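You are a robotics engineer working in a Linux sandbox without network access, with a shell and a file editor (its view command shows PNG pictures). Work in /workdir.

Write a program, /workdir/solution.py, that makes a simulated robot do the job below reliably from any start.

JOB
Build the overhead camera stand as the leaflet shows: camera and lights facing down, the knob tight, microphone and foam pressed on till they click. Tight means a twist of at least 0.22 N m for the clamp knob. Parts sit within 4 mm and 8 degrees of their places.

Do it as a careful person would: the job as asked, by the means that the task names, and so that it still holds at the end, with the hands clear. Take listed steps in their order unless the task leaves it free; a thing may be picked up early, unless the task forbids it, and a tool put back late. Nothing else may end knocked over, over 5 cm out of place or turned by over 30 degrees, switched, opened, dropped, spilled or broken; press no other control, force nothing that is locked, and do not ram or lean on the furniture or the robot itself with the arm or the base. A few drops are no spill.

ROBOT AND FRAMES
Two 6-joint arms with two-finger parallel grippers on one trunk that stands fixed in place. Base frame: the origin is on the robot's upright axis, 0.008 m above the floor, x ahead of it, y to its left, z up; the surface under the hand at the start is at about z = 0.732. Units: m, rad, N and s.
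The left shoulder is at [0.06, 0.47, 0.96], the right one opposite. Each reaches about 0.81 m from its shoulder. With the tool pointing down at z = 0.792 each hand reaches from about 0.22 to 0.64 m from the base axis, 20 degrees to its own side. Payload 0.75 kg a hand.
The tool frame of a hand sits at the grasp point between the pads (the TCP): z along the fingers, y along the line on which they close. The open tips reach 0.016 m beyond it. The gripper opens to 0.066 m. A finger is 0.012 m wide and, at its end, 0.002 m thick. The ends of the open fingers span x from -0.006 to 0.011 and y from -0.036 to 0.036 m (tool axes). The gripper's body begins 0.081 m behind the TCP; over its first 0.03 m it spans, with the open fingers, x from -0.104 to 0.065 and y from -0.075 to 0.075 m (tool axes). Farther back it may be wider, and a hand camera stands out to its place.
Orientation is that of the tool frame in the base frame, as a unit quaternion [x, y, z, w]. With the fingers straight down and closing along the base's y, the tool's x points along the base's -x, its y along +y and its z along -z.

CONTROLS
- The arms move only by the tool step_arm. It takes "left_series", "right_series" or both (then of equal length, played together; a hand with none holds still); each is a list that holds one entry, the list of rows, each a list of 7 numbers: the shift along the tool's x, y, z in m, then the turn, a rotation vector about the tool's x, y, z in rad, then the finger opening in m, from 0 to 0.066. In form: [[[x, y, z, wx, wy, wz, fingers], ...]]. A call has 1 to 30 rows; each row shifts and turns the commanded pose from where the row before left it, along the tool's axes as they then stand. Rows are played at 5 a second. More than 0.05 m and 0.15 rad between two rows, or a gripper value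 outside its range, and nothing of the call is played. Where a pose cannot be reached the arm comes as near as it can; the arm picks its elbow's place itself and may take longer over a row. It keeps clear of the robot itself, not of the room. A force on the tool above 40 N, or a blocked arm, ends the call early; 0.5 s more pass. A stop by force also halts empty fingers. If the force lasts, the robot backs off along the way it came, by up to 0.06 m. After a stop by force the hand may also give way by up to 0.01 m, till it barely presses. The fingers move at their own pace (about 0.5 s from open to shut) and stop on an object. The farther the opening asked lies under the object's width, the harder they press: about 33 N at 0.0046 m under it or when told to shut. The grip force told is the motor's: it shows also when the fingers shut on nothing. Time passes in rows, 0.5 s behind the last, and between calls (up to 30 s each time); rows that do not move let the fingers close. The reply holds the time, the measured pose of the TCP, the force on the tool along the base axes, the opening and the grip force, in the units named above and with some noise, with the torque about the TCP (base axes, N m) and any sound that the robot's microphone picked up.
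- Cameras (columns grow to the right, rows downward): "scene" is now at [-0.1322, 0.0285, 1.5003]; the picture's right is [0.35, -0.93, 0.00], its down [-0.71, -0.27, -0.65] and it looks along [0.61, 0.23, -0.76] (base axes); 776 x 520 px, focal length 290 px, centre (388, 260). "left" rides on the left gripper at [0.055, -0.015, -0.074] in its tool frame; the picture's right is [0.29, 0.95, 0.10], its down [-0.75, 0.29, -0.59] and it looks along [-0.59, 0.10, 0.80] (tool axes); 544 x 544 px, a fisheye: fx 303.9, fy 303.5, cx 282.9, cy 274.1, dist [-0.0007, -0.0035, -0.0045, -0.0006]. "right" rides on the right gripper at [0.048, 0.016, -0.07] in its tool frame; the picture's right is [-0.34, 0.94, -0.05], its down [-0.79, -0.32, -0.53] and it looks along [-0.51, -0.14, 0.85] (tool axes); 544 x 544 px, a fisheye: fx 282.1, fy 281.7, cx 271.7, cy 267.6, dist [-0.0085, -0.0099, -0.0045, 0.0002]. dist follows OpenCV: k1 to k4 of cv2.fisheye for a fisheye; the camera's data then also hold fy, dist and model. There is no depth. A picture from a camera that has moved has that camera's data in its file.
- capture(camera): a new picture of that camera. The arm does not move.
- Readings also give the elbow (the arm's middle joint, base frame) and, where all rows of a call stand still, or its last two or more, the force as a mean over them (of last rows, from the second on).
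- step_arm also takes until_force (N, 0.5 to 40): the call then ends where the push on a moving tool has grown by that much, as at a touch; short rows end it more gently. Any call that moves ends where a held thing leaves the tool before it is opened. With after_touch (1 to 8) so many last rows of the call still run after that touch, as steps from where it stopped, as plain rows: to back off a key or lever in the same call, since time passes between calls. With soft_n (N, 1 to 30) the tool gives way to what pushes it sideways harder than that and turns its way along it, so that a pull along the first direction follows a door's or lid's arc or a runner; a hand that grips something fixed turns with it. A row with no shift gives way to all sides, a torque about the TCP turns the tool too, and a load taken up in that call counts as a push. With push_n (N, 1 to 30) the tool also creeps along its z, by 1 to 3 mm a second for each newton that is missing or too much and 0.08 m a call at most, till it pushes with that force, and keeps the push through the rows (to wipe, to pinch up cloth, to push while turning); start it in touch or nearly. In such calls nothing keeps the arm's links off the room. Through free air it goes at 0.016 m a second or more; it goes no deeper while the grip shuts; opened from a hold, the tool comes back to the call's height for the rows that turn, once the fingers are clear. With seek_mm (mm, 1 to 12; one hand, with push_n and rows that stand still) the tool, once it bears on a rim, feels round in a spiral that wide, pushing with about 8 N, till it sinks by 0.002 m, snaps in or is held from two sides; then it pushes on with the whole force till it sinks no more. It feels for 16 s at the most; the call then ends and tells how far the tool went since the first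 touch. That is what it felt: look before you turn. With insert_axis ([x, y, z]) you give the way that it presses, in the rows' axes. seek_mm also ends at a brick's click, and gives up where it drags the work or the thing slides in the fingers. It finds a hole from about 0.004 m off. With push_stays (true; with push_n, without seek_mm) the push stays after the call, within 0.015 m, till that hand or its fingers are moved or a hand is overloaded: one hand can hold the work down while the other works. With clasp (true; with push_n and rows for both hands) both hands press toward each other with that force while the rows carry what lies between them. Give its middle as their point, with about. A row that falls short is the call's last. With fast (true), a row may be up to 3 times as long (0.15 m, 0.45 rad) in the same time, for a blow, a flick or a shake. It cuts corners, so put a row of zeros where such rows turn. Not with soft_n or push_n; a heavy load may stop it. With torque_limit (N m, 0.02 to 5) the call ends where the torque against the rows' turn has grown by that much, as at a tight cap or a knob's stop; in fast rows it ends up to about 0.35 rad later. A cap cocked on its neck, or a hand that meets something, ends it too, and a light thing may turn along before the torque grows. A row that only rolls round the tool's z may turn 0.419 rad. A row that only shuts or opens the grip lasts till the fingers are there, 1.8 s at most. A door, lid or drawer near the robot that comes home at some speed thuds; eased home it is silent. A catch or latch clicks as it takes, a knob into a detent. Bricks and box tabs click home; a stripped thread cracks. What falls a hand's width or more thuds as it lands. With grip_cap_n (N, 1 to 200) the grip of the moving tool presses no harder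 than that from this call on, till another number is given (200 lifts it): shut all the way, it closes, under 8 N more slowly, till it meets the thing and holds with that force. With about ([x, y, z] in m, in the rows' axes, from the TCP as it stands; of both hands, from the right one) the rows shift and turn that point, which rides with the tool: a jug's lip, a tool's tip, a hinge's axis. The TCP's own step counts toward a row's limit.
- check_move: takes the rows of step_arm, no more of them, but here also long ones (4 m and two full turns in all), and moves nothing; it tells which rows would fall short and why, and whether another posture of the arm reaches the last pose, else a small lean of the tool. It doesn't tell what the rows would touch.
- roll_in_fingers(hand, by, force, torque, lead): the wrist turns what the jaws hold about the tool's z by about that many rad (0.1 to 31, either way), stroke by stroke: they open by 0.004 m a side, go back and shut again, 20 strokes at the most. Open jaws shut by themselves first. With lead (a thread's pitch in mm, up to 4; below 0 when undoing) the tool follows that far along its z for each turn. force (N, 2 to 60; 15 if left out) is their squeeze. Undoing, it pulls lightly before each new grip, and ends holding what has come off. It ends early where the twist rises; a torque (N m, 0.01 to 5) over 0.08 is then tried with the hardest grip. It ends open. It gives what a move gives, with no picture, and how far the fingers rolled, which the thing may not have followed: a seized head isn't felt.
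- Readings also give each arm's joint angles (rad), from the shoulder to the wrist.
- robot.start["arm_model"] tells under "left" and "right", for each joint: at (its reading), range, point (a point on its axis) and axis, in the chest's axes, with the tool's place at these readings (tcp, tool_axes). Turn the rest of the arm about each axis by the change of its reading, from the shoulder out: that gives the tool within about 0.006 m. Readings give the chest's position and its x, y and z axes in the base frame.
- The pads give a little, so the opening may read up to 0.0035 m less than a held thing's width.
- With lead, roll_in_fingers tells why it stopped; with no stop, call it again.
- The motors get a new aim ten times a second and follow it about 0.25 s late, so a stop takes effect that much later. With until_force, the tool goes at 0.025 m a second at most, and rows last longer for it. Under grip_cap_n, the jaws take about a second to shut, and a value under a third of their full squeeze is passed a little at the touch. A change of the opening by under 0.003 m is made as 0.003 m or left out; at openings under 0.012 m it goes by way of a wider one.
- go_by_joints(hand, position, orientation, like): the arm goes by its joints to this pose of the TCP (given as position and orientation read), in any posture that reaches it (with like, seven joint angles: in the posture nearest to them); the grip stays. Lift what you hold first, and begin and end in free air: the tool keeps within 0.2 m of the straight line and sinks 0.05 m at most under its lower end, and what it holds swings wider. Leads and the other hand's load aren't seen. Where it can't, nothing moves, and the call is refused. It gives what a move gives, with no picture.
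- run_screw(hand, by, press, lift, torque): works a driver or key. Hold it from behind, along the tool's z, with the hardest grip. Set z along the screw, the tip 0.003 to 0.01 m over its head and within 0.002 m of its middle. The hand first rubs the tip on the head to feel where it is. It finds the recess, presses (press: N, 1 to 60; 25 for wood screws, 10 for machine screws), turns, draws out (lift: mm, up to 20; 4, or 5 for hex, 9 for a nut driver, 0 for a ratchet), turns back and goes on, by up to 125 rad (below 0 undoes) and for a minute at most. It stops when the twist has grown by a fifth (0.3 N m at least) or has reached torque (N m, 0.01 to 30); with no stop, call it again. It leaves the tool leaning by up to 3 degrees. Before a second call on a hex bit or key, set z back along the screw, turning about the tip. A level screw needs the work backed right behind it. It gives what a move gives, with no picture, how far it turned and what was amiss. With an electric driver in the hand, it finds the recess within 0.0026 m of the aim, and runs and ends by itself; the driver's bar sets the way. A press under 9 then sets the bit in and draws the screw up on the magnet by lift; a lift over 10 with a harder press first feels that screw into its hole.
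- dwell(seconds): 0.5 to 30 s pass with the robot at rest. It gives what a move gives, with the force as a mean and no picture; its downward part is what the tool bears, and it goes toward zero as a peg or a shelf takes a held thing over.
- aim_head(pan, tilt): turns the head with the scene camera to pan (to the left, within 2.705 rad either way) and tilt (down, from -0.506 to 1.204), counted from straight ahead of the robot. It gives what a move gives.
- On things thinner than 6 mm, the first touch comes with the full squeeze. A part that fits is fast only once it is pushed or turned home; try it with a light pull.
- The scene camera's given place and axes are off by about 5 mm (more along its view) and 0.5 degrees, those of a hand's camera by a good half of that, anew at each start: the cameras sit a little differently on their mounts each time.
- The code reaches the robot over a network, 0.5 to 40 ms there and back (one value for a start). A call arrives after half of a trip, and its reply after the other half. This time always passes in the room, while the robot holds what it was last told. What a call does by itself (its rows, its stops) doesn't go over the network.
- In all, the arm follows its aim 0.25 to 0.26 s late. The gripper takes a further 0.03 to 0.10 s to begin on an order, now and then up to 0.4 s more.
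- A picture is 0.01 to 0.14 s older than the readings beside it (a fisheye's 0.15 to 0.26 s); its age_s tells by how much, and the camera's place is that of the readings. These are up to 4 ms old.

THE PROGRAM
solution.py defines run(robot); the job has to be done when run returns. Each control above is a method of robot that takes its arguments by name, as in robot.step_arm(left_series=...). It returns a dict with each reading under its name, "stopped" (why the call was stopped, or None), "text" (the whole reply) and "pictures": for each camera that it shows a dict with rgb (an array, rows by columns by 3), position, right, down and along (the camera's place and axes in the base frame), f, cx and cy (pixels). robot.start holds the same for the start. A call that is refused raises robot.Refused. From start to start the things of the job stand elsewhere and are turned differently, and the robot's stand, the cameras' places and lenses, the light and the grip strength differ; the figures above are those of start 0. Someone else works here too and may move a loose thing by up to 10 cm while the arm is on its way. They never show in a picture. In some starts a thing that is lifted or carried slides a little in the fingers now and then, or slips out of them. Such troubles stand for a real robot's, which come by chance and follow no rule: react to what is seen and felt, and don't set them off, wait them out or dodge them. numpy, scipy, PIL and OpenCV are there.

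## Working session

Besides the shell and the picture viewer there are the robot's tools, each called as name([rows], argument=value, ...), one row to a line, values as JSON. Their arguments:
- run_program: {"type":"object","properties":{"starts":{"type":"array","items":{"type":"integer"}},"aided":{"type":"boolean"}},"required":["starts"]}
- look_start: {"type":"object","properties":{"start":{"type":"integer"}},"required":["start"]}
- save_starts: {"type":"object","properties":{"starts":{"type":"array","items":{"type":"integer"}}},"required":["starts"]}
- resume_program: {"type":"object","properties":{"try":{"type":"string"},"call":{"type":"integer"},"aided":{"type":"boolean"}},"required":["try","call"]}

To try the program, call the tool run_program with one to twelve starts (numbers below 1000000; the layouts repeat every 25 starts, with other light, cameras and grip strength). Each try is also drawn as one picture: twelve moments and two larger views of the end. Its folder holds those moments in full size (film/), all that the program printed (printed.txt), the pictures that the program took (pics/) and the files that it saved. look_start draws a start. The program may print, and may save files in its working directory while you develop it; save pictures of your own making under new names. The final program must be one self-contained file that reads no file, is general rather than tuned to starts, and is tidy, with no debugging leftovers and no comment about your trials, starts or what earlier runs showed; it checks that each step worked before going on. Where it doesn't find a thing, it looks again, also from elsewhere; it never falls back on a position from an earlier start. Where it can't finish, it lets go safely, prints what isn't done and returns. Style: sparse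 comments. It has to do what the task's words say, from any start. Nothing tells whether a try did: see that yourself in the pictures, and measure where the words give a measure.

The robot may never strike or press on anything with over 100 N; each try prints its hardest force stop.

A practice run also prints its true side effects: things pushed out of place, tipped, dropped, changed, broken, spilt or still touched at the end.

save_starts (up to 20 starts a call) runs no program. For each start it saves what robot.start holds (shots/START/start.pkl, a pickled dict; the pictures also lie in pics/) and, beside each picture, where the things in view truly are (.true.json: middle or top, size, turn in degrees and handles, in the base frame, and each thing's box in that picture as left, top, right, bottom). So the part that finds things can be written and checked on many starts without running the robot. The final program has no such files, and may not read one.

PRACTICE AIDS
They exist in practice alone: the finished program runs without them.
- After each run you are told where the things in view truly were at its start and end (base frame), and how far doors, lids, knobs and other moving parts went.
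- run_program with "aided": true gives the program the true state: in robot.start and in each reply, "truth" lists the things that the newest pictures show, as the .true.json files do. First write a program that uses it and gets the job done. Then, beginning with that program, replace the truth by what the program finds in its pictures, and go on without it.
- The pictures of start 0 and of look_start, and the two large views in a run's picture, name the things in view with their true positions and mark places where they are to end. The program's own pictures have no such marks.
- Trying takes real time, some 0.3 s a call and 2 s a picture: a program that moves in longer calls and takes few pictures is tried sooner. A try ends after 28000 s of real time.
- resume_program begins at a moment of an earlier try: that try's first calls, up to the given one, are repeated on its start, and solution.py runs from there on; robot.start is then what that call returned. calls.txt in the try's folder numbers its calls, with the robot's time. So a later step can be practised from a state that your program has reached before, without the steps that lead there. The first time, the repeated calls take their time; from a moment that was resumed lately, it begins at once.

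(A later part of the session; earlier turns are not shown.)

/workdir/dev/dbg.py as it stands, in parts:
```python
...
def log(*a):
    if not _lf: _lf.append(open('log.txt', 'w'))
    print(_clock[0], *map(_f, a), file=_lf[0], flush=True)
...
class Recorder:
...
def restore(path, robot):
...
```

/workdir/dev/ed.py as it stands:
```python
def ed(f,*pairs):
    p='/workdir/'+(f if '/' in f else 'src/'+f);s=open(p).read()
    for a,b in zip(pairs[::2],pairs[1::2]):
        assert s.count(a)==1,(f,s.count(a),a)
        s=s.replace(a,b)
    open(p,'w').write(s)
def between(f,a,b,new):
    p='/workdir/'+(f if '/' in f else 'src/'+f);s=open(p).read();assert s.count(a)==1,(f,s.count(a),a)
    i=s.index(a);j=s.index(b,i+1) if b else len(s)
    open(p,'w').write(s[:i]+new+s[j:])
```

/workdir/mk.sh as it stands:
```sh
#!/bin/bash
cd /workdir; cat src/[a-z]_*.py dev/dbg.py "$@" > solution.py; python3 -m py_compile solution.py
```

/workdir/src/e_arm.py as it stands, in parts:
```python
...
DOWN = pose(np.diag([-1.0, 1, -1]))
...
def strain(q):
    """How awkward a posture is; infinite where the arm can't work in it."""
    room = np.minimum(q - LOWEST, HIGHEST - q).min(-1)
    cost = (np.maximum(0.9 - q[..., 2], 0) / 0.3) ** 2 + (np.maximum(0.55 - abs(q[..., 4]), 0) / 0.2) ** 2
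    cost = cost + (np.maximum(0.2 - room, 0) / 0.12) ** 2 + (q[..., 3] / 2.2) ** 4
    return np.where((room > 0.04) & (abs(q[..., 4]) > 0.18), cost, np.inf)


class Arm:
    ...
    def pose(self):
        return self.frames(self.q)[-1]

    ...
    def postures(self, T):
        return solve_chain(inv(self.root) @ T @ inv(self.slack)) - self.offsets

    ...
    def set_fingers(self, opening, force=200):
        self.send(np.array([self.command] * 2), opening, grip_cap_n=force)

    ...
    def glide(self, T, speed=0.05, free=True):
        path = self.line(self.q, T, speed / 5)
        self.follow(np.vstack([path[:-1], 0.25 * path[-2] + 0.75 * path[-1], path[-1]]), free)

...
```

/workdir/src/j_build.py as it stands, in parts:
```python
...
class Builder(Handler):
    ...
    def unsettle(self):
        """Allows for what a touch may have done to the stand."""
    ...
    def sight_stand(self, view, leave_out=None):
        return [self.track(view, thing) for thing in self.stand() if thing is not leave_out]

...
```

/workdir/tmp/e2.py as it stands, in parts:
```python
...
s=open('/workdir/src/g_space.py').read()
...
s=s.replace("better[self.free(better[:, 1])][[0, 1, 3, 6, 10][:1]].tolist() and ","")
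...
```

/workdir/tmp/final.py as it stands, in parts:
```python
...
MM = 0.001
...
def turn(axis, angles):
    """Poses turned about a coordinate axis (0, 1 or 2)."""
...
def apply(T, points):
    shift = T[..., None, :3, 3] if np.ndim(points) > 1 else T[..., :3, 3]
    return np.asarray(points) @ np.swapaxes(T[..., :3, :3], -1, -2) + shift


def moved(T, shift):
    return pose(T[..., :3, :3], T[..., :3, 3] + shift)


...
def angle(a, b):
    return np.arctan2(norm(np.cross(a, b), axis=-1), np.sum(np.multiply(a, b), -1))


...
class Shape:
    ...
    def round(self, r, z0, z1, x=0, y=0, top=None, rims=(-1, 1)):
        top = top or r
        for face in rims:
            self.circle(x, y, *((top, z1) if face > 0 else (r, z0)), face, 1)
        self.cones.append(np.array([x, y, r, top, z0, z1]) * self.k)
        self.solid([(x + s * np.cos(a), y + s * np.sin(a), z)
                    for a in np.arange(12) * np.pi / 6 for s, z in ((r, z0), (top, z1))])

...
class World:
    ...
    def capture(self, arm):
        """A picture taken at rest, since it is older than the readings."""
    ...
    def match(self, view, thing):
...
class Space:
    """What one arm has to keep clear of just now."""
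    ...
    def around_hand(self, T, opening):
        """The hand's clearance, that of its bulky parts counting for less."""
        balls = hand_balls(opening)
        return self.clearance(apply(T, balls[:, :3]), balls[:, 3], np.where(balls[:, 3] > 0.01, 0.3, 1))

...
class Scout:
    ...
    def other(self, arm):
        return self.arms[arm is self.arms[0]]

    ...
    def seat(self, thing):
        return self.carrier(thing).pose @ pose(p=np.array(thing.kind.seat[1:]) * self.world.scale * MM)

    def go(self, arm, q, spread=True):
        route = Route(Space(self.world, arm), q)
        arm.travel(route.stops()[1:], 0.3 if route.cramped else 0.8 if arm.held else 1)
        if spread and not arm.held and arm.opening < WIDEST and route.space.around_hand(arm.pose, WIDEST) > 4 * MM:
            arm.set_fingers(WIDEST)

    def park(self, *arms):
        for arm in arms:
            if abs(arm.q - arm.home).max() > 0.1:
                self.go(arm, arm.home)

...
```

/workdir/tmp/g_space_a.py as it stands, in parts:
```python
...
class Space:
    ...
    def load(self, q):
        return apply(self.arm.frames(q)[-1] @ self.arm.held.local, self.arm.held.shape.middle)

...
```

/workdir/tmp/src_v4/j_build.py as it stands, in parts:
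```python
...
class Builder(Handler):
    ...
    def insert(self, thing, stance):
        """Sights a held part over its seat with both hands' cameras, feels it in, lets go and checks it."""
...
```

```bash
cd /workdir && sed -n 1,246p src/c_parts.py
```

```text
# ---------------------------------------------------------------- the kit
# Sizes in mm. Each part's z is up as built, its y points to the stand's rear and its origin is at its foot.

COLOURS = ("dark", "pale", "red", "orange", "yellow", "green", "blue", "steel")


def draw_board(m):
    m.box(-400, 400, -160, 160, -8, 0, foot=False)
    ribs = [(x, y, 20, 3) for x in (-350, -190) for y in (36, 82)] + [(x, 108, 4, 12) for x in (-330, -210)]
    for x, y, a, b in ribs + [(180, 63, 18, 3), (180, -110, 30, 3), (279, -103, 6, 15), (325, -103, 2, 15)]:
        m.box(x - a, x + a, y - b, y + b, 0.7, 8)
    m.round(8, 0, 7, -235, -30, rims=())


def draw_leaflet(m):
    face = unit([0, -270, 130])
    corners = [(-213, 0, 0), (213, 0, 0), (213, 130, 270), (-213, 130, 270)]
    for a, b in zip(corners, np.roll(corners, -1, 0)):
        m.segment(a, b, face, face)
    m.solid(corners + [(-213, 196, 0), (213, 196, 0)])
    m.paint("pale", [(x, 130 * u, 270 * u) for x in (-195, -100, 0, 100, 195) for u in (0.06, 0.3, 0.6, 0.85)], face)


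def draw_base(m):
    m.outline(-10.1, 10.1, -10.1, 10.1, 66.1, sunk=True)
    for x in range(-80, 81, 20):
        m.segment((x, -144, 12), (x, -20, 12), line=True)
    for y in range(-132, -31, 20):
        m.segment((-92, y, 12), (92, y, 12), line=True)
    m.fillet = 1
    m.box(-99.85, 99.85, -151.8, 27.8, 2.1, 12)
    m.box(-18.8, 18.8, -18.8, 18.8, 12, 67.7, foot=False)
    m.tray(62, 0, 28.6, 19.6, 12, 18.7)
    m.paint("dark", [(x, y, 12) for x in (-90, -50, 50, 90) for y in (-142, -82, -42, 23)])


def draw_post(m):
    m.box(-10, 10, -10, 10, 0, 150.3)
    m.box(-6, 6, -6, 6, 150.3, 207, foot=False)
    m.round(3.75, 207, 222.7, rims=(1,))
    for side in spins(4)[:, :3, 0]:
        m.paint("steel", [(10 if z < 150 else 6) * side + z * Z for z in range(8, 205, 16)], side)


def draw_hub(m, height, colour):
    m.box(-13.95, 13.95, -13.95, 13.95, 0.3, height - 0.3)
    for z, face in ((0.3, -1), (height - 0.3, 1)):
        m.outline(-6.15, 6.15, -6.15, 6.15, z, face)
        m.paint_ring(colour, 11, z, face, n=8)
    for side in spins(4)[:, :3, 0]:
        m.paint(colour, [14 * side + k * np.cross(side, Z) + height / 2 * Z for k in (-8, 8)], side)


def draw_yoke(m):
    draw_hub(m, 22, "red")
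    m.box(-92, 92, -28, -13.95, 0.3, 7.4)
    for k in (-1, 1):
        m.box(68 * k, 92 * k, -53, -28, 0.3, 7.4)
        m.box(58 * k, 102 * k, -97, -53, 0.3, 7.4)
        for z, face in ((0.3, -1), (7.4, 1)):
            m.circle(80 * k, -75, 15.45, z, face)
            m.paint("red", [(x * k, y, z) for x, y in ((25, -21), (55, -21), (80, -21), (80, -45), (64, -91),
                                                      (96, -91), (64, -59), (96, -59))], face * Z)


def draw_boom(m):
    draw_hub(m, 22, "blue")
    m.box(-12, 12, 13.95, 69.7, 0.3, 7.6)
    m.box(-12, 12, -76.2, -13.95, 0.3, 7.6)
    m.box(-32.8, 32.8, -123.8, -76.2, 0.3, 7)
    m.round(3.6, 7.6, 31.3, y=56, rims=(1,))
    m.round(3.2, 7.6, 17, y=-48, rims=(1,))
    m.tray(0, -100, 32.8, 23.8, 7, 13.6)
    for z, face in ((0.3, -1), (7.6, 1)):
        m.circle(12, -100, 12.45, min(z, 7), face)
        m.paint("blue", [(x, y, z) for x in (-8, 8) for y in (64, 30, -30, -65)]
                + [(-22, -88, z), (-22, -112, z), (-8, -100, z), (24, -116, z), (24, -84, z)], face * Z)


def draw_spacer(m):
    draw_hub(m, 14, "dark")


def draw_ring(m, radius, height, bore, colour):
    m.round(radius, 0, height)
    m.paint_ring(colour, radius, height / 2, 0)
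    for z, face in ((0, -1), (height, 1)):
        m.circle(0, 0, bore, z, face)
        m.paint_ring(colour, 0.7 * radius, z, face)


def draw_washer(m):
    draw_ring(m, 12, 3, 4.3, "steel")


def draw_weight(m):
    draw_ring(m, 18.9, 17.9, 4.5, "yellow")


def draw_knob(m):
    m.prism(17 * spins(6)[:, :2, 0], 8, 20)
    m.round(9, 0, 8, rims=(-1,))
    m.circle(0, 0, 4.15, 20)
    m.paint_ring("dark", 10, 20)
    m.paint_ring("dark", 12, 8, -1)
    m.paint_ring("dark", 14.8, 14, 0, n=6)


def draw_puck(m):
    m.round(20, 9.7, 27.8, rims=(-1,))
    m.circle(0, 0, 15.2, 9.7, -1)
    m.circle(0, 0, 5.1, 28.2)
    m.fillet = 1.5
    m.round(15.05, 0, 9.7, rims=(-1,))
    m.fillet = 2.7
    m.circle(0, 0, 20, 27.8, wall=1)
    m.paint_ring("dark", 13, 27.8)
    m.paint_ring("dark", 20, 18, 0)
    m.paint_ring("yellow", 2, 28, n=4)
    m.paint_ring("pale", 14.8, 4, 0)
    m.paint_ring("pale", 8, 0, -1)


def draw_battery(m):
    m.outline(-10.1, 10.1, -4.65, 4.65, 18.2)
    m.fillet = 2.1
    m.box(-25, 25, -16, 16, 0, 18)
    for colour, z, face in (("pale", 18.2, 1), ("green", 0, -1)):
        m.paint(colour, [(x, y, z) for x in np.linspace(-7, 7, 6) for y in (-2, 0, 2)], face * Z)
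    for k in (-1, 1):
        m.paint("green", [(x, y, 9 + 9 * k) for x in (-18, 0, 18) for y in (-11, 11)], k * Z)
        m.paint("green", [(x, 16 * k, 9) for x in (-18, 0, 18)], k * Y)
        m.paint("green", [(25 * k, y, 9) for y in (-9, 9)], k * X)


def draw_camera(m):
    m.round(11.7, 0, 7, x=12, rims=(-1,))
    m.outline(-25, 16.2, -16.1, 16.1, 30.9)
    m.circle(22.35, 8.9, 3.15, 30.9)
    m.fillet = 2.1
    m.box(-29, 29, -20, 20, 7, 30.5)
    m.paint("dark", [(x, y, 31) for x in (-21, -5, 10) for y in (-10, 10)])
    m.paint("pale", [(22, y, 30.5) for y in (-14, -8, -2)])
    m.paint_ring("red", 0.5, 31, x=22.35, y=8.9, n=2)
    for k in (-1, 1):
        m.paint("pale", [(x, 20 * k, 20) for x in (-18, 0, 18)], k * Y)
        m.paint("pale", [(29 * k, y, 20) for y in (-10, 10)], k * X)
        m.paint("pale", [(x, 10 * k, 7) for x in (-22, -10)], -Z)


def draw_microphone(m):
    m.round(9, 0, 26)
    m.round(5.9, 26, 37, rims=(-1,))
    m.round(5.9, 37, 39, top=4, rims=(1,))
    m.circle(0, 0, 3.6, 0, -1)
    for colour, radius, z in (("pale", 9, 6), ("pale", 9, 19), ("dark", 5.9, 30), ("dark", 5.9, 35)):
        m.paint_ring(colour, radius, z, 0)
    m.paint_ring("dark", 2, 39, n=3)


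def draw_foam(m):
    m.round(12, 18.5, 23.6, top=9.2, rims=(1,))
    m.circle(0, 0, 6.25, 0, -1)
    m.fillet = 0.8
    m.round(12, 0, 18.5, rims=(-1,))
    for radius, z, face in ((12, 5, 0), (12, 15, 0), (5, 23.6, 1), (9, 0, -1)):
        m.paint_ring("orange", radius, z, face)


def finger_shape(opening):
    m = Shape(1, 1.5)
    for k in (-1, 1):
        a, b, c, d, e, f, g, h, *root = (np.array([x, k * (y + opening / MM / 2), z]) for x, y, z in (
            (-1.5, -0.1, 16), (8.6, -0.1, 16), (-17.6, 4.3, -30), (17.2, 4.8, -30), (8.6, 1.45, 16), (17.2, 22.7, -30),
            (-1.5, 1.45, 16), (-17.6, 22.7, -30), (-24, 2, -54), (-24, 24, -54), (22, 2, -42), (22, 25, -42),
            (30, 0, -53), (30, 24, -53), (24, 0, -80), (24, 24, -80)))
        flank = unit(np.cross(Y, b - d))
        m.segment(a, c, -k * Y, -X)
        m.segment(b, d, -k * Y, flank)
        m.segment(e, f, flank, k * unit(np.cross(e - f, X)))
        m.segment(a, b, -k * Y, Z)
        m.solid([a, b, c, d, e, f, g, h])
        m.solid([c, d, f, h] + root[:4])
        m.solid(root)
    return m.finish(prune=False)


class Kind:
    """What a part looks like, where it goes and how it may be held.

    seat: the part that carries it and its place there; rise: how far above that it first meets its seat,
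    of which lead is a loose fit; drop: how far above its seat it has to be let go; clicks: it is a push fit;
    sides: turns about z that leave it the same (0: round); flips: it fits either way up;
    floors: how many of its solids are too flat to hide anything; soft: it squashes in the grip;
    grips: middle, closing axis and width of each pinch, with how far the fingertips reach past the middle
    and, if need be, beside it;
    shoulders: pinches that can't slide down when the part is pressed; tips: it may be set in one edge first.
    """

    def __init__(self, draw, colours, seat=None, rise=0, sides=1, grips=(), flips=False, pitch=1.5,
                 lead=0, drop=0, clicks=False, floors=0, soft=False, shoulders=(), tips=False):
        self.draw, self.seat, self.sides, self.grips, self.pitch = draw, seat, sides, grips, pitch
        self.heights, self.clicks, self.floors = np.array([rise, rise - lead, drop]) * MM, clicks, floors
        self.colours = [COLOURS.index(colour) for colour in colours.split()]
        self.keyed, self.soft, self.shoulders, self.tips = sides in (1, 2, 4), soft, shoulders, tips
        self.twins = spins(sides or 24)
        if flips:
            self.twins = np.concatenate([self.twins, self.twins @ turn(0, np.pi)])


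HUB_GRIPS = [((0, -1, 12), X, 28, 7), ((0, 0, 16), Y, 28, 4), ((0, 0, 17), X, 28, 2)]
PUCK_GRIPS = [((0, 0, 19), Y, 40, 4), ((0, 0, 22), Y, 40, 2)]
KIT = {
    "board": Kind(draw_board, "", pitch=5, floors=12),
    "leaflet": Kind(draw_leaflet, "pale", pitch=7),
    "base": Kind(draw_base, "dark", pitch=3, floors=1),
    "post": Kind(draw_post, "pale", ("base", 0, 0, 12), 55.5, 4,
                 [((0, 0, z), Y, 20, b) for z, b in ((100, 6), (125, 6), (78, 5), (110, 2), (140, 2), (50, 2), (25, 2))],
                 pitch=2.5),
    "yoke": Kind(draw_yoke, "red", ("post", 0, 0, 150.2), 72.8, 1,
                 HUB_GRIPS + [((x, -21, 4), Y, 14, 2) for x in (-40, 40)], pitch=3, lead=16),
    "spacer": Kind(draw_spacer, "dark", ("post", 0, 0, 172.3), 50.7, 4, [((0, 0, 7), Y, 28, 2), ((0, 0, 11), Y, 28, 1)],
                   flips=True, lead=16),
    "boom": Kind(draw_boom, "blue", ("post", 0, 0, 186.4), 36.6, 1,
                 HUB_GRIPS + [((0, y, 4), X, 24, 2) for y in (-30, -62)], pitch=2.5, lead=16),
    "washer": Kind(draw_washer, "pale", ("post", 0, 0, 208.4), 14.6, 0,
                   [((0, 0, 1.5), Y, 24, *tips) for tips in ((2.5, 0), (0.9, 0), (0.9, -4), (0.9, 4))], flips=True, drop=4),
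    "knob": Kind(draw_knob, "dark", ("post", 0, 0, 211.4), 11.6, 6,
                 [((0, 0, z), axis, 33.5, b) for z, b in ((14, 5), (16, 2)) for axis in (Y, X)]),
    "battery": Kind(draw_battery, "green", ("base", 62, 0, 13.8), 5.2, 2,
                    [((0, 0, 11), Y, 32, 2), ((0, 0, 12), X, 50, 2)] + [((x, 0, 13), Y, 32, 2) for x in (-16, 16)]
                    + [((0, y, 13), X, 50, 2) for y in (-10, 10)], tips=True),
    "first light": Kind(draw_puck, "dark", ("yoke", 80, -75, -2.2), 9.5, 0, PUCK_GRIPS, drop=6),
    "second light": Kind(draw_puck, "dark", ("yoke", -80, -75, -2.2), 9.5, 0, PUCK_GRIPS, drop=6),
    "weight": Kind(draw_weight, "yellow", ("boom", 0, 56, 8), 24, 0, [((0, 0, 9), Y, 38, 3), ((0, 0, 13), Y, 38, 2)],
                   flips=True),
    "camera": Kind(draw_camera, "pale dark", ("boom", 0, -100, 1), 6.8, 1,
                   [((0, 0, 22), Y, 40, 4), ((0, 0, 23), X, 58, 4)] + [((x, 0, 24), Y, 40, 3) for x in (-15, 15)]),
    "microphone": Kind(draw_microphone, "pale dark", ("boom", 0, -48, 8), 10, 0,
                       [((0, 0, z), Y, 18, b) for z, b in ((16, 4), (20, 2), (8, 2))], clicks=True,
                       shoulders=[((0, 0, z), Y, 11.8, b) for z, b in ((32, 4), (34, 4), (35, 2))]),
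    "foam": Kind(draw_foam, "orange", ("microphone", 0, 0, 26.7), 12.3, 0, [((0, 0, 12), Y, 24, 5), ((0, 0, 15), Y, 24, 2)],
                 clicks=True, soft=True),
}
```

```bash
cd /workdir && python3 dev/an76.py | tail -4; grep -n "def restore" -A25 dev/dbg.py; for s in 154 153 157 160 162 193; do grep "=====" runs/047_start$s/log.txt | awk '{printf "%s:%s ", $1,$3}'; echo; done
```

```text
0 21 20:23(23)- 21:55(5) 21:63(13) 21:69(19)- 21:70(20)T- 31:82(7) 31:92(17)? 32:105(5) 32:113(13) 32:120(20)? 35:107(7) 35:113(13) 35:119(19) 35:120(20)- 36:130(5) 36:145(20) 43:155(5) 43:170(20) 47:157(7) 47:163(13) 47:169(19)
90 11 20:1(1)?- 20:6(6)- 21:72(22) 32:122(22) 35:121(21)T- 35:97(22) 36:135(10) 43:161(11) 47:151(1)- 47:160(10) 47:172(22)-
180 26 20:21(21) 20:8(8)- 21:58(8) 21:59(9) 31:79(4) 31:86(11) 31:93(18) 32:100(0) 32:108(8) 32:109(9)- 32:121(21)T- 35:93(18)T- 36:125(0) 36:129(4) 36:133(8)? 36:137(12) 36:143(18)T- 36:146(21)- 43:150(0) 43:158(8) 43:167(17) 43:168(18)T- 43:171(21) 47:154(4) 47:162(12)T 47:193(18)T
270 32 20:3(3)- 21:51(1) 21:53(3)- 21:56(6)T 21:60(10)T- 21:73(23)- 31:77(2) 31:78(3) 31:89(14) 31:90(15) 31:91(16) 31:98(23) 31:99(24) 32:101(1) 32:106(6)?T 32:110(10) 32:119(19)- 34:106(6) 35:103(3) 35:109(9) 35:124(24) 35:89(14) 36:126(1) 36:127(2) 36:148(23) 43:152(2) 43:156(6) 43:165(15) 43:166(16) 47:153(3) 47:159(9) 47:164(14)
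63:def restore(path, robot):
64-    class U(pickle.Unpickler):
65-        def persistent_load(s, i): return robot if i == 'robot' else KIT[i[1:]] if i[0] == 'K' else globals()[i[1:]]
66-    b = U(open(path, 'rb')).load(); b.world.redraw(); b.world.rest = None
67-    for a in b.arms: a.signs = np.array([-a.side, 1, 1, -a.side, 1, -a.side])
68-    for t in b.parts: t.__dict__.pop('rests', None)
69-    if not hasattr(b.world, 'room'): b.world.board = b.board; b.world.room = [DECK]
70-    _clock[0] = int(os.path.basename(path)[:-4]); return b
63:post 126:yoke 162:yoke 246:spacer 322:boom 389:washer 449:knob 509:tighten 827:battery 886:weight 950:camera 1013:first 1069:second 1108:second 1118:second 1128:second 1187:microphone 1249:foam 1267:foam 1342:END 
65:post 105:post 176:yoke 219:yoke 309:spacer 346:spacer 417:boom 497:washer 558:knob 613:tighten 967:battery 1024:weight 1127:camera 1182:first 1220:first 1284:second 1378:microphone 1438:foam 1537:END 
73:post 105:post 168:yoke 241:spacer 313:boom 374:washer 440:knob 494:tighten 736:battery 794:weight 855:camera 892:camera 948:first 1003:second 1108:microphone 1170:foam 1261:END 
119:post 155:post 228:yoke 267:yoke 349:spacer 420:boom 493:washer 573:knob 630:tighten 797:battery 860:weight 897:weight 964:camera 1024:first 1081:second 1192:microphone 1247:foam 1344:END 
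69:post 131:yoke 207:spacer 279:boom 347:washer 407:knob 471:tighten 691:battery 765:weight 823:camera 864:camera 924:first 978:second 1073:microphone 1153:foam 1187:foam 1197:foam 1406:first 1455:second 1577:second 1587:second 1817:second 1995:second 2184:END 
67:post 141:yoke 226:spacer 246:spacer 324:boom 369:boom 441:washer 496:knob 556:tighten 754:battery 815:weight 869:camera 927:first 982:second 1073:microphone 1137:foam 1312:first 1465:first 1700:first 2133:END 
```

```bash
cd /workdir && W=170 dev/lg.sh 047_start162 1125 1146 | grep -v " see " ; echo; W=170 dev/lg.sh 047_start193 1110 1128 | grep -v " see "; cat src/h_plan.py
```

```text
1135 r over 9.7 [0.000 0.000 0.000] [0.2 0.5 1.6 6.5 -1.3 -5.3] F [-0.800 0.400 0.000] w 15.8 
1136 r h 6.1 [-0.6 -0.6 -0.5 3.8 -1.6 0.0] F [0.5 0.0 1.5] w 15.8 
1138 entered 0.7 7.0 0.1
1139 r h 1.0 [-1.5 -0.0 -0.6 0.3 -0.8 6.6] F [-0.3 0.3 1.3] w 15.8 
1140 EVENT thud, thud None
1140 r h -1.4 [-0.4 -1.0 -2.9 -7.8 0.6 6.1] F [1.6 0.4 3.0] w 16.0 thud, thud
1141 r h -3.4 [-0.3 -0.5 -4.8 -8.3 1.2 0.4] F [-4.4 -3.6 3.2] w 16.0 
1142 r h -5.9 [-0.7 -1.0 -7.3 -12.7 4.3 1.1] F [-1.2 -1.1 4.7] w 16.0 
1143 r press [1.2 1.3 13.3] F [-0.8 -0.4 4.7] w 16.0 
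1144 r press [1.3 1.1 13.4] F [-0.9 -2.3 9.8] w 16.0 
1145 r press [1.1 1.0 15.5] F [-0.5 -1.4 11.9] w 16.0 
1146 r press [1.2 0.9 18.9] F [0.7 1.2 13.3] w 16.0 

1115 r over 9.6 [0.000 0.000 0.000] [-0.0 -0.0 0.1 5.2 3.7 0.3] F [3.7 2.5 -0.7] w 15.6 
1116 r h 7.5 [-0.1 -1.0 -1.8 -3.1 -4.8 3.1] F [-0.100 0.700 0.700] w 15.6 
1117 r h 5.5 [-0.0 -0.1 -2.7 -5.3 -5.9 -0.6] F [0.900 0.500 -0.200] w 15.6 
1118 r h 3.5 [0.0 -0.4 -1.1 -6.7 -4.2 -1.6] F [2.0 0.6 0.8] w 15.6 
1120 entered 0.2 4.6 0.5
1121 r h 1.0 [-0.5 -1.0 -4.1 -11.1 -3.2 5.3] F [0.900 0.100 1.000] w 15.6 
1122 EVENT thud, thud, thud None
1122 r h -1.5 [-1.2 0.1 -4.6 -11.7 -0.6 2.0] F [-0.2 -1.2 1.8] w 15.8 thud, thud, thud
1123 EVENT thud None
1123 r h -4.0 [-0.8 -0.3 -6.8 -12.0 0.2 -0.4] F [-5.3 -7.4 3.6] w 15.8 thud
1124 r h -6.5 [-0.9 -0.9 -9.4 -16.5 3.3 -1.1] F [-3.1 -3.8 4.9] w 15.8 
1125 r h -0.1 [-0.1 -0.1 -3.2 -11.0 -7.4 0.4] F [4.5 4.5 -0.7] w 15.8 
1126 r h -2.6 [-0.3 -0.6 -5.2 -9.7 0.9 -0.8] F [-4.1 -4.9 5.6] w 15.8 
1127 r press [0.9 2.9 10.4] F [-4.6 -7.4 3.3] w 15.8 
1128 r press [1.4 2.6 13.6] F [1.7 1.4 9.5] w 15.8 


# ---------------------------------------------------------------- grasps

GAPS = np.array([14, 10, 7]) * MM       # how much wider than a part the fingers open, from roomy to tight
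HOVERS = np.array([22, 15, 9]) * MM     # how high above a place a part is brought before it is lowered
SKEWS = np.array([0, -15, 15, -30, 30]) * DEG


class Grasp:
    """The tool's pose in a part's frame, with the part's width between the fingers."""

    def __init__(self, T, width, cost=0.0, firm=True):
        self.T, self.width, self.cost, self.firm = T, width, cost, firm
        self.openings = np.minimum(width + GAPS, WIDEST)

    def fits(self, thing):
        balls = np.vstack([hand_balls(self.openings[0]), hand_balls(self.width + (1.5 if self.firm else 7) * MM)])
        return (depth_in(thing.shape.solids, apply(self.T, balls[:, :3])) + balls[:, 3]).max() < 0


def grasps_of(thing, scale, rough):
    """The pinches of a part at every lean of the hand. Rough ones are skewed and serve only to carry it."""
    grasps, kind = [], thing.kind
    grips = kind.shoulders if kind.shoulders and isinstance(thing.parent, Thing) else kind.grips
    for rank, (middle, axis, width, beyond, *beside) in enumerate(grips):
        for y, skewed in itertools.product((axis, -axis)[:1 + kind.sides % 2], SKEWS if rough and kind.keyed else [0]):
            upright = pose(p=np.array(middle) * scale * MM) @ turn(2, skewed) @ pose(np.c_[np.cross(y, -Z), y, -Z])
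            back = pose(p=np.array([sum(beside) - 3.5, 0, beyond - 16 - 11 * abs(skewed)]) * MM)
            tools = upright @ turn(1, np.arange(-180, 180, 2.5 if rough and not skewed else 7.5) * DEG) @ back
            grasps += [Grasp(T, width * scale * MM * (1 + 0.7 * abs(skewed)), 0.6 * rank + 6 * abs(skewed), not skewed)
                       for T in tools]
    return grasps


class Place:
    """A pose of a part, with what it costs each arm to have it there in each grasp."""

    def __init__(self, thing, T, rise=0.0, drop=0.0, cost=0.0):
        self.T, self.rise, self.drop, self.cost = T, rise, drop, cost
        self.poses = T @ thing.twins

    def rate(self, arm, grasps, floor):
        """Costs by grasp, twin and wrist posture, leaving obstacles aside."""
        tools = self.poses @ np.array([grasp.T for grasp in grasps])[:, None]
        lean = angle(tools[..., :3, 2], -Z)
        usable = lean < np.where(tools[..., 2, 3] - floor > 0.08, 95 * DEG, 62 * DEG)
        usable &= norm(apply(tools, -LINKS[6]) - arm.shoulder[:3, 3], axis=-1) < 0.605
        cost = np.full(lean.shape + (2,), np.inf, np.float32)
        T = tools[usable]
        q, above = arm.postures(T), arm.postures(moved(T, (self.rise + HOVERS[0]) * Z))
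        effort = np.maximum(strain(q), 0.7 * strain(above)) + np.where(abs(q - above).max(-1) < 1, 0, np.inf)
        cost[usable] = effort + (0.35 * effort ** 2 if self.rise else 0) + (lean[usable, None] / (32 * DEG)) ** 2
        return cost

    def room(self, space, tools, opening, hover):
        """The hand's clearance at the place and on its ways in and out."""
        tools = moved(tools, self.drop * Z)
        ways = [tools @ pose(p=-u * hover * Z) for u in (0, 1, 2.2)]
        ways += [moved(tools, u * (self.rise - self.drop + hover) * Z) for u in (0.5, 1)]
        return space.around_hand(np.array(ways), opening).min(0)

    def crowding(self, space, grasp, twins):
        """What the obstacles add to those costs."""
        tools = self.poses[twins] @ grasp.T
        roomy, tight = (self.room(space, tools, grasp.openings[k], HOVERS[k]) for k in (0, -1))
        tight = np.minimum(tight, 0.3 * space.around_forearm(space.arm.postures(tools)[:, 0]))
        cost = 3 * np.exp(-np.maximum(tight, -MM) / (1.5 * MM)) + 1.5 * np.exp(-np.maximum(roomy, 0) / (2 * MM))
        cost += sum(2 * (space.around_hand(tools @ pose(p=-back * Z), grasp.openings[-1]) < 0) for back in (0.07, 0.1))
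        return np.where(tight > -MM, cost, np.inf)


class Stance:
    """One way of having a part at a place: the arm, its grasp and posture, and the part's pose."""

    def __init__(self, place, space, grasp, twin, branch, cost):
        self.place, self.arm, self.grasp, self.twin, self.cost = place, space.arm, grasp, twin, cost
        self.T = place.poses[twin]
        tool = self.T @ grasp.T
        self.q = self.arm.postures(tool)[branch]
        self.opening, self.hover = max(itertools.product(grasp.openings, HOVERS), key=lambda pair: (
            min(place.room(space, tool, *pair), 2.5 * MM) + 0.1 * sum(pair)))


class Planner:
    """Finds the cheapest chain of grasps that brings a part to one of its goals, by way of other places."""

    REGRIP = 5.0

    def __init__(self, world, thing, goals, stops=(), lift=0.0, rough=False):
        self.thing, self.spaces = thing, {arm: Space(world, arm, [thing], alone=True) for arm in world.arms}
        grasps = grasps_of(thing, world.scale, rough)
        self.holder = thing.parent if thing.parent in world.arms else None
        if self.holder:
            grasps.append(Grasp(inv(thing.local), self.holder.grasp.width, np.inf, self.holder.grasp.firm))
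        self.holds = list(itertools.product(world.arms, grasps))
        sunk = np.clip(-self.spaces[world.arms[0]].clearance(apply(thing.pose, thing.shape.points), 0), 0, 1.5 * MM)
        self.places = [*goals, *stops] + ([] if self.holder else [Place(thing, thing.pose, lift, sunk)])
        self.goals = len(goals)
        self.tables = [np.concatenate([place.rate(arm, grasps, world.table_height) for arm in world.arms])
                       for place in self.places]
        self.best = np.array([table.min((1, 2)) for table in self.tables])
        self.best[:self.goals, [not grasp.firm for _, grasp in self.holds]] = np.inf
        self.effort = np.array([grasp.cost + thing.mistrust(grasp.T) for grasp in grasps] * 2)
        self.checked, self.stances = set(), []

    def chain(self):
        """The cheapest list of (place, hold) by the present costs."""
        extra = np.array([place.cost for place in self.places])
        taking = self.best + self.effort
        remaining = np.where(np.arange(len(self.places)) < self.goals, extra, np.inf)
        for _ in range(4):
            holding = (self.best + remaining[:, None]).min(0)
            remaining[self.goals:] = (extra + self.REGRIP + (taking + holding).min(1))[self.goals:]
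        holding = (self.best + remaining[:, None]).min(0)
        links, place = [], len(self.places) - 1
        if self.holder:
            hold = max(i for i, (arm, _) in enumerate(self.holds) if arm is self.holder)
            place, total = (self.best[:, hold] + remaining).argmin(), holding[hold]
            links.append((place, hold))
        else:
            total = remaining[place] - self.REGRIP
        while np.isfinite(total) and place >= self.goals:
            hold = (taking[place] + holding).argmin()
            links.append((place, hold))
            place = (self.best[:, hold] + remaining).argmin()
            links.append((place, hold))
        return links, total

    def solve(self):
        """Checks the cheapest chains for obstacles till one stands, and returns its cost."""
        while True:
            links, total = self.chain()
            if not np.isfinite(total):
                return total
            if self.checked.issuperset(links):
                for p, h in links:
                    (arm, grasp), choice = self.holds[h], divmod(self.tables[p][h].argmin(), 2)
                    self.stances.append(Stance(self.places[p], self.spaces[arm], grasp, *choice, self.best[p, h]))
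                return total
            for p, h in set(links) - self.checked:
                (arm, grasp), costs = self.holds[h], self.tables[p][h]
                twins = np.flatnonzero(np.isfinite(costs).any(1))
                costs[twins] += self.places[p].crowding(self.spaces[arm], grasp, twins)[:, None]
                self.best[p, h] = costs.min()
                self.checked.add((p, h))
                if np.isfinite(grasp.cost) and not grasp.fits(self.thing):
                    self.best[:, h] = np.inf
```

```bash
cd /workdir && cat > dev/exp3.py <<'E'
def run(robot):
    import json
    r = Recorder(robot)
    b = restore(json.load(open('/workdir/tmp/resume.json'))['ck'], r)
    b.park(*b.arms)
    rng = np.random.default_rng(int(time.time()))
    def reach(arm, name):
        t = b.things[name]; top = apply(b.seat(t), np.r_[0, 0, t.shape.points[:, 2].max()])
        tools = np.array([pose(p=top) @ turn(2, y) @ turn(1, l) @ DOWN @ pose(p=[-0.0035, 0, -0.016]) for y in np.arange(-1.5, 1.6, 0.15) for l in np.arange(-0.7, 0.71, 0.1)])
        q = arm.postures(moved(tools, 0.03 * Z))[:, 0]
        room = Space(b.world, arm, [t]).around_hand(tools, 0.0)
        cost = strain(q) + np.where(room > 3 * MM, 0, np.inf) + 4 * angle(tools[:, :3, 2], -Z) ** 2
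        i = cost.argmin(); return cost[i], tools[i], q[i]
    total = 0
    for name in ('first light', 'second light', 'camera', 'weight', 'first light', 'second light'):
        (c, T, q), arm = min(((reach(a, name), a) for a in b.arms), key=lambda x: x[0][0])
        if not np.isfinite(c): print(name, 'unreachable'); continue
        b.park(b.other(arm)); arm.set_fingers(0); b.go(arm, q, spread=False)
        b.unsettle(); b.sight_stand(b.world.capture(arm))
        t = b.things[name]; T = moved(T, apply(b.seat(t), np.r_[0, 0, t.shape.points[:, 2].max()]) - apply(T, np.array([0.0035, 0, 0.016])))
        out = []; z = 0
        for k in range(30):
            side = np.r_[rng.normal(size=2) * 0.9 * MM, 0]
            arm.glide(moved(T, (z + 4 * MM) * Z + side), 0.03, free=False)
            if arm.reply.get('heard'): break
            arm.glide(moved(T, (z - (1 + 1.5 * (k % 3)) * MM) * Z - side), 0.03, free=False); out.append(round(arm.force[2].item()))
            z += 0.15 * MM * np.clip(arm.force[2] - 5.5, -5, 5); total += 1
            if arm.reply.get('heard'): break
        print(name, arm.name, 'median F', np.median(out), 'n', len(out), out[-3:], arm.reply.get('heard'))
        if arm.reply.get('heard'): break
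        arm.glide(moved(T, 0.03 * Z))
    print('cycles', total)
E
./mk.sh dev/exp3.py; echo '{"ck": "/workdir/runs/047_start162/ck/1073.pkl"}' > tmp/resume.json
```

```text
(no output)
```

resume_program(try="047_start162", call=1073)

```text
start 162: the program ran to its end; ended at 1726 s after 99 calls; force stops 0; side effects: stand lamp1 on the floor; picture: runs/048_start162/film.png
truly, at the start (base frame, m): stand base middle [0.38, 0.112, 0.778], turned -94.0 degrees; post middle [0.526, 0.078, 0.755], turned -54.0 degrees; lamp yoke middle [0.499, 0.38, 0.763], turned 77.0 degrees; spacer block middle [0.406, 0.255, 0.752], turned 73.0 degrees; boom middle [0.332, -0.238, 0.767], turned -8.0 degrees; washer middle [0.389, 0.326, 0.754], turned -106.0 degrees; counterweight middle [0.324, 0.327, 0.754], turned -37.0 degrees; camera middle [0.559, -0.12, 0.76], turned 71.0 degrees; puck light middle [0.253, 0.44, 0.755], turned -141.0 degrees; puck light middle [0.351, 0.457, 0.759], turned 137.0 degrees; spare battery middle [0.425, -0.073, 0.754], turned 103.0 degrees; clamp knob middle [0.366, 0.392, 0.755], turned 63.0 degrees; microphone middle [0.501, -0.125, 0.754], turned -123.0 degrees; foam windshield middle [0.457, -0.348, 0.75], turned -148.0 degrees; painting t-shirt middle [0.554, -0.704, 0.764], its own corners (two of the hem, then the upper outer ends) [[0.572, -0.711, 0.739], [0.536, -0.654, 0.739], [0.512, -0.619, 0.743], [0.623, -0.775, 0.739]], the middle of its top edge [0.549, -0.59, 0.739], 24% lying open; camera stand board middle [0.423, 0.101, 0.746], turned -89.0 degrees
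truly, at the end (base frame, m): stand base middle [0.38, 0.113, 0.778], turned -94.0 degrees; post middle [0.439, 0.108, 0.865], turned -94.0 degrees; lamp yoke middle [0.399, 0.111, 0.912], turned -94.0 degrees; spacer block middle [0.438, 0.108, 0.93], turned 85.0 degrees; boom middle [0.412, 0.111, 0.952], turned -95.0 degrees; washer middle [0.438, 0.108, 0.959], turned 108.0 degrees; counterweight middle [0.492, 0.103, 0.954], turned 157.0 degrees; camera middle [0.342, 0.117, 0.952], turned -95.0 degrees; puck light middle [0.372, 0.19, 0.913], turned -99.0 degrees; puck light middle [0.246, -0.063, 0.76], turned 55.0 degrees; spare battery middle [0.435, 0.049, 0.768], turned 86.0 degrees; clamp knob middle [0.438, 0.108, 0.97], turned -80.0 degrees; microphone middle [0.501, -0.125, 0.754], turned -123.0 degrees; foam windshield middle [0.457, -0.348, 0.75], turned -148.0 degrees; camera stand board middle [0.423, 0.101, 0.746], turned -89.0 degrees
first light left median F 4.5 n 30 [3, 3, 12] None
second light left median F 4.5 n 12 [0, 7, 11] thud
cycles 42
```

```bash
cd /workdir && python3 - <<'E'
import sys; sys.path.insert(0,'dev')
from ed import *
ed('dev/exp3.py', """    b = restore(json.load(open('/workdir/tmp/resume.json'))['ck'], r)
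""", """    table = json.load(open('/workdir/tmp/resume3.json'))
    path = min(table, key=lambda k: abs(table[k] - robot.start['time_s'])); print(path, table[path], robot.start['time_s'])
    b = restore(path, r)
""")
import glob,json,re
t={}
for r in glob.glob('/workdir/runs/047_*'):
    for l in open(r+'/log.txt'):
        m=re.match(r'(\d+) ===== microphone t (\d+)',l)
        if m: t[r+'/ck/%s.pkl'%m[1]]=int(m[2]); break
print(sorted((v,k[14:]) for k,v in t.items())); json.dump(t,open('tmp/resume3.json','w'))
E
./mk.sh dev/exp3.py
```

```text
[(1596, '047_start162/ck/1073.pkl'), (1728, '047_start193/ck/1073.pkl'), (1738, '047_start157/ck/1108.pkl'), (1797, '047_start164/ck/1142.pkl'), (1824, '047_start154/ck/1187.pkl'), (1871, '047_start160/ck/1192.pkl'), (1909, '047_start163/ck/1242.pkl'), (2083, '047_start159/ck/1436.pkl'), (2172, '047_start169/ck/1395.pkl'), (2181, '047_start153/ck/1378.pkl')]
```

resume_program(try="047_start157", call=1108)

```text
start 157: the program ran to its end; ended at 2170 s after 332 calls; force stops 0; side effects: none; picture: runs/049_start157/film.png
truly, at the start (base frame, m): stand base middle [0.4, 0.119, 0.777], turned -149.0 degrees; post middle [0.578, 0.11, 0.754], turned -63.0 degrees; lamp yoke middle [0.508, 0.451, 0.76], turned 111.0 degrees; spacer block middle [0.628, 0.393, 0.744], turned -159.0 degrees; boom middle [0.448, -0.048, 0.766], turned -88.0 degrees; washer middle [0.423, 0.336, 0.753], turned -116.0 degrees; counterweight middle [0.64, 0.162, 0.749], turned -82.0 degrees; camera middle [0.501, -0.288, 0.751], turned 40.0 degrees; puck light middle [0.383, 0.417, 0.758], turned -128.0 degrees; puck light middle [0.6, 0.302, 0.758], turned 11.0 degrees; spare battery middle [0.617, -0.117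, 0.753], turned -35.0 degrees; clamp knob middle [0.361, 0.276, 0.754], turned -129.0 degrees; microphone middle [0.309, -0.088, 0.745], turned 146.0 degrees; foam windshield middle [0.36, -0.15, 0.756], turned -11.0 degrees; camera stand board middle [0.474, 0.116, 0.745], turned -86.0 degrees
truly, at the end (base frame, m): stand base middle [0.4, 0.118, 0.777], turned -150.0 degrees; post middle [0.43, 0.068, 0.862], turned 30.0 degrees; lamp yoke middle [0.41, 0.103, 0.908], turned -150.0 degrees; spacer block middle [0.43, 0.069, 0.926], turned 120.0 degrees; boom middle [0.417, 0.091, 0.947], turned -150.0 degrees; washer middle [0.43, 0.069, 0.955], turned 71.0 degrees; counterweight middle [0.456, 0.023, 0.949], turned -103.0 degrees; camera middle [0.383, 0.151, 0.947], turned -150.0 degrees; puck light middle [0.459, 0.169, 0.909], turned 170.0 degrees; puck light middle [0.328, 0.091, 0.91], turned 39.0 degrees; spare battery middle [0.379, 0.038, 0.765], turned 30.0 degrees; clamp knob middle [0.43, 0.069, 0.966], turned -45.0 degrees; microphone middle [0.309, -0.088, 0.745], turned 146.0 degrees; foam windshield middle [0.36, -0.15, 0.756], turned -11.0 degrees; camera stand board middle [0.474, 0.116, 0.745], turned -86.0 degrees; camera stand leaflet middle [0.804, 0.08, 0.877], turned -86.0 degrees
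/workdir/runs/047_start157/ck/1108.pkl 1738 1738.1
first light left median F 6.0 n 30 [5, 5, 8] None
second light left median F 4.0 n 30 [1, 2, 4] None
camera left median F 4.5 n 30 [10, 3, 4] None
weight unreachable
first light left median F 5.0 n 30 [2, 3, 12] None
second light left median F 4.5 n 30 [7, 6, 4] None
cycles 150
```

resume_program(try="047_start154", call=1187)

```text
start 154: the program ran to its end; ended at 2271 s after 341 calls; force stops 0; side effects: none; picture: runs/050_start154/film.png
truly, at the start (base frame, m): stand base middle [0.429, 0.036, 0.78], turned -91.0 degrees; post middle [0.574, 0.014, 0.757], turned -47.0 degrees; lamp yoke middle [0.635, 0.35, 0.762], turned 15.0 degrees; spacer block middle [0.545, 0.238, 0.754], turned -108.0 degrees; boom middle [0.471, -0.128, 0.767], turned -83.0 degrees; washer middle [0.451, 0.268, 0.755], turned 97.0 degrees; counterweight middle [0.453, 0.446, 0.752], turned -79.0 degrees; camera middle [0.382, -0.323, 0.761], turned -19.0 degrees; puck light middle [0.318, 0.287, 0.757], turned 48.0 degrees; puck light middle [0.382, 0.249, 0.761], turned -155.0 degrees; spare battery middle [0.486, -0.309, 0.756], turned -5.0 degrees; clamp knob middle [0.516, 0.178, 0.757], turned 24.0 degrees; microphone middle [0.489, -0.187, 0.756], turned 133.0 degrees; foam windshield middle [0.621, -0.186, 0.759], turned -92.0 degrees; camera stand board middle [0.483, 0.035, 0.748], turned -91.0 degrees
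truly, at the end (base frame, m): stand base middle [0.43, 0.037, 0.78], turned -91.0 degrees; post middle [0.49, 0.036, 0.868], turned -91.0 degrees; lamp yoke middle [0.449, 0.037, 0.916], turned -92.0 degrees; spacer block middle [0.489, 0.036, 0.934], turned 179.0 degrees; boom middle [0.463, 0.037, 0.956], turned -92.0 degrees; washer middle [0.489, 0.036, 0.964], turned -84.0 degrees; counterweight middle [0.544, 0.034, 0.958], turned 172.0 degrees; camera middle [0.391, 0.039, 0.956], turned -92.0 degrees; puck light middle [0.414, -0.041, 0.917], turned 148.0 degrees; puck light middle [0.418, 0.116, 0.916], turned -68.0 degrees; spare battery middle [0.49, -0.025, 0.769], turned -91.0 degrees; clamp knob middle [0.489, 0.036, 0.975], turned 118.0 degrees; microphone middle [0.489, -0.186, 0.756], turned 133.0 degrees; foam windshield middle [0.622, -0.186, 0.759], turned -92.0 degrees; camera stand board middle [0.483, 0.035, 0.748], turned -91.0 degrees; camera stand leaflet middle [0.81, 0.027, 0.876], turned -92.0 degrees
/workdir/runs/047_start154/ck/1187.pkl 1824 1823.8
first light right median F 4.0 n 30 [1, 11, 6] None
second light left median F 5.0 n 30 [5, 6, 12] None
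camera left median F 4.5 n 30 [6, 9, 7] None
weight unreachable
first light right median F 5.5 n 30 [2, 5, 2] None
second light left median F 4.5 n 30 [6, 2, 11] None
cycles 150
```

resume_program(try="047_start164", call=1142)

```text
start 164: the program ran to its end; ended at 2238 s after 341 calls; force stops 0; side effects: none; picture: runs/051_start164/film.png
truly, at the start (base frame, m): stand base middle [0.417, 0.077, 0.79], turned -82.0 degrees; post middle [0.564, 0.078, 0.767], turned -77.0 degrees; lamp yoke middle [0.578, 0.361, 0.773], turned -32.0 degrees; spacer block middle [0.389, 0.323, 0.764], turned -106.0 degrees; boom middle [0.388, -0.095, 0.778], turned -85.0 degrees; washer middle [0.432, 0.29, 0.765], turned 102.0 degrees; counterweight middle [0.278, 0.124, 0.758], turned 26.0 degrees; camera middle [0.401, -0.257, 0.771], turned 9.0 degrees; puck light middle [0.357, 0.207, 0.771], turned 99.0 degrees; puck light middle [0.28, 0.424, 0.768], turned 97.0 degrees; spare battery middle [0.569, -0.248, 0.766], turned 24.0 degrees; clamp knob middle [0.618, 0.197, 0.767], turned -141.0 degrees; microphone middle [0.494, -0.314, 0.766], turned 121.0 degrees; foam windshield middle [0.596, 0.019, 0.769], turned 13.0 degrees; camera stand board middle [0.461, 0.061, 0.757], turned -91.0 degrees
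truly, at the end (base frame, m): stand base middle [0.418, 0.077, 0.79], turned -82.0 degrees; post middle [0.477, 0.085, 0.878], turned 7.0 degrees; lamp yoke middle [0.436, 0.08, 0.925], turned -83.0 degrees; boom middle [0.45, 0.082, 0.965], turned -83.0 degrees; counterweight middle [0.53, 0.092, 0.967], turned -109.0 degrees; camera middle [0.38, 0.072, 0.965], turned -83.0 degrees; puck light middle [0.414, -0.001, 0.927], turned 123.0 degrees; puck light middle [0.393, 0.153, 0.926], turned 156.0 degrees; spare battery middle [0.486, 0.025, 0.78], turned 97.0 degrees; clamp knob middle [0.476, 0.086, 0.984], turned -154.0 degrees; microphone middle [0.494, -0.314, 0.766], turned 121.0 degrees; foam windshield middle [0.597, 0.019, 0.769], turned 13.0 degrees; camera stand board middle [0.462, 0.062, 0.757], turned -91.0 degrees; camera stand leaflet middle [0.796, 0.031, 0.876], turned -102.0 degrees
/workdir/runs/047_start164/ck/1142.pkl 1797 1796.7
first light right median F 4.5 n 30 [8, 3, 3] None
second light left median F 6.0 n 30 [2, 10, 10] None
camera left median F 4.5 n 30 [2, 3, 3] None
weight unreachable
first light right median F 5.0 n 30 [3, 6, 8] None
second light left median F 4.5 n 30 [4, 6, 4] None
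cycles 150
```

resume_program(try="047_start160", call=1192)

```text
start 160: the program ran to its end; ended at 2209 s after 253 calls; force stops 0; side effects: none; picture: runs/052_start160/film.png
truly, at the start (base frame, m): stand base middle [0.432, -0.025, 0.781], turned -175.0 degrees; post middle [0.592, -0.025, 0.759], turned -39.0 degrees; lamp yoke middle [0.658, 0.291, 0.763], turned -178.0 degrees; spacer block middle [0.476, 0.293, 0.756], turned -101.0 degrees; boom middle [0.484, -0.269, 0.768], turned 139.0 degrees; washer middle [0.477, 0.194, 0.757], turned -58.0 degrees; counterweight middle [0.405, 0.281, 0.758], turned 119.0 degrees; camera middle [0.408, -0.39, 0.763], turned 42.0 degrees; puck light middle [0.312, 0.141, 0.755], turned -123.0 degrees; puck light middle [0.331, 0.36, 0.755], turned -3.0 degrees; spare battery middle [0.623, -0.289, 0.758], turned 58.0 degrees; clamp knob middle [0.631, 0.079, 0.759], turned -120.0 degrees; microphone middle [0.401, -0.242, 0.758], turned -174.0 degrees; foam windshield middle [0.63, -0.182, 0.761], turned -73.0 degrees; camera stand board middle [0.504, -0.03, 0.75], turned -92.0 degrees
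truly, at the end (base frame, m): stand base middle [0.432, -0.024, 0.781], turned -175.0 degrees; post middle [0.438, -0.082, 0.866], turned 95.0 degrees; lamp yoke middle [0.435, -0.042, 0.913], turned -175.0 degrees; spacer block middle [0.438, -0.081, 0.93], turned -85.0 degrees; boom middle [0.436, -0.056, 0.952], turned -176.0 degrees; washer middle [0.437, -0.081, 0.959], turned -20.0 degrees; counterweight middle [0.442, -0.133, 0.953], turned 147.0 degrees; camera middle [0.432, 0.013, 0.952], turned -177.0 degrees; puck light middle [0.536, 0.27, 0.777], turned 36.0 degrees; puck light middle [0.356, -0.017, 0.913], turned -143.0 degrees; spare battery middle [0.379, -0.089, 0.771], turned -175.0 degrees; clamp knob middle [0.438, -0.081, 0.97], turned 168.0 degrees; microphone middle [0.401, -0.242, 0.758], turned -178.0 degrees; foam windshield middle [0.63, -0.182, 0.761], turned -73.0 degrees; camera stand board middle [0.504, -0.029, 0.75], turned -92.0 degrees
/workdir/runs/047_start160/ck/1192.pkl 1871 1871.4
first light right median F 4.0 n 30 [3, 5, 5] None
second light right median F 4.5 n 30 [4, 4, 8] None
camera right median F 5.0 n 30 [8, 6, 4] None
weight unreachable
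first light right median F 4.0 n 23 [6, 9, 8] thud
cycles 113
```

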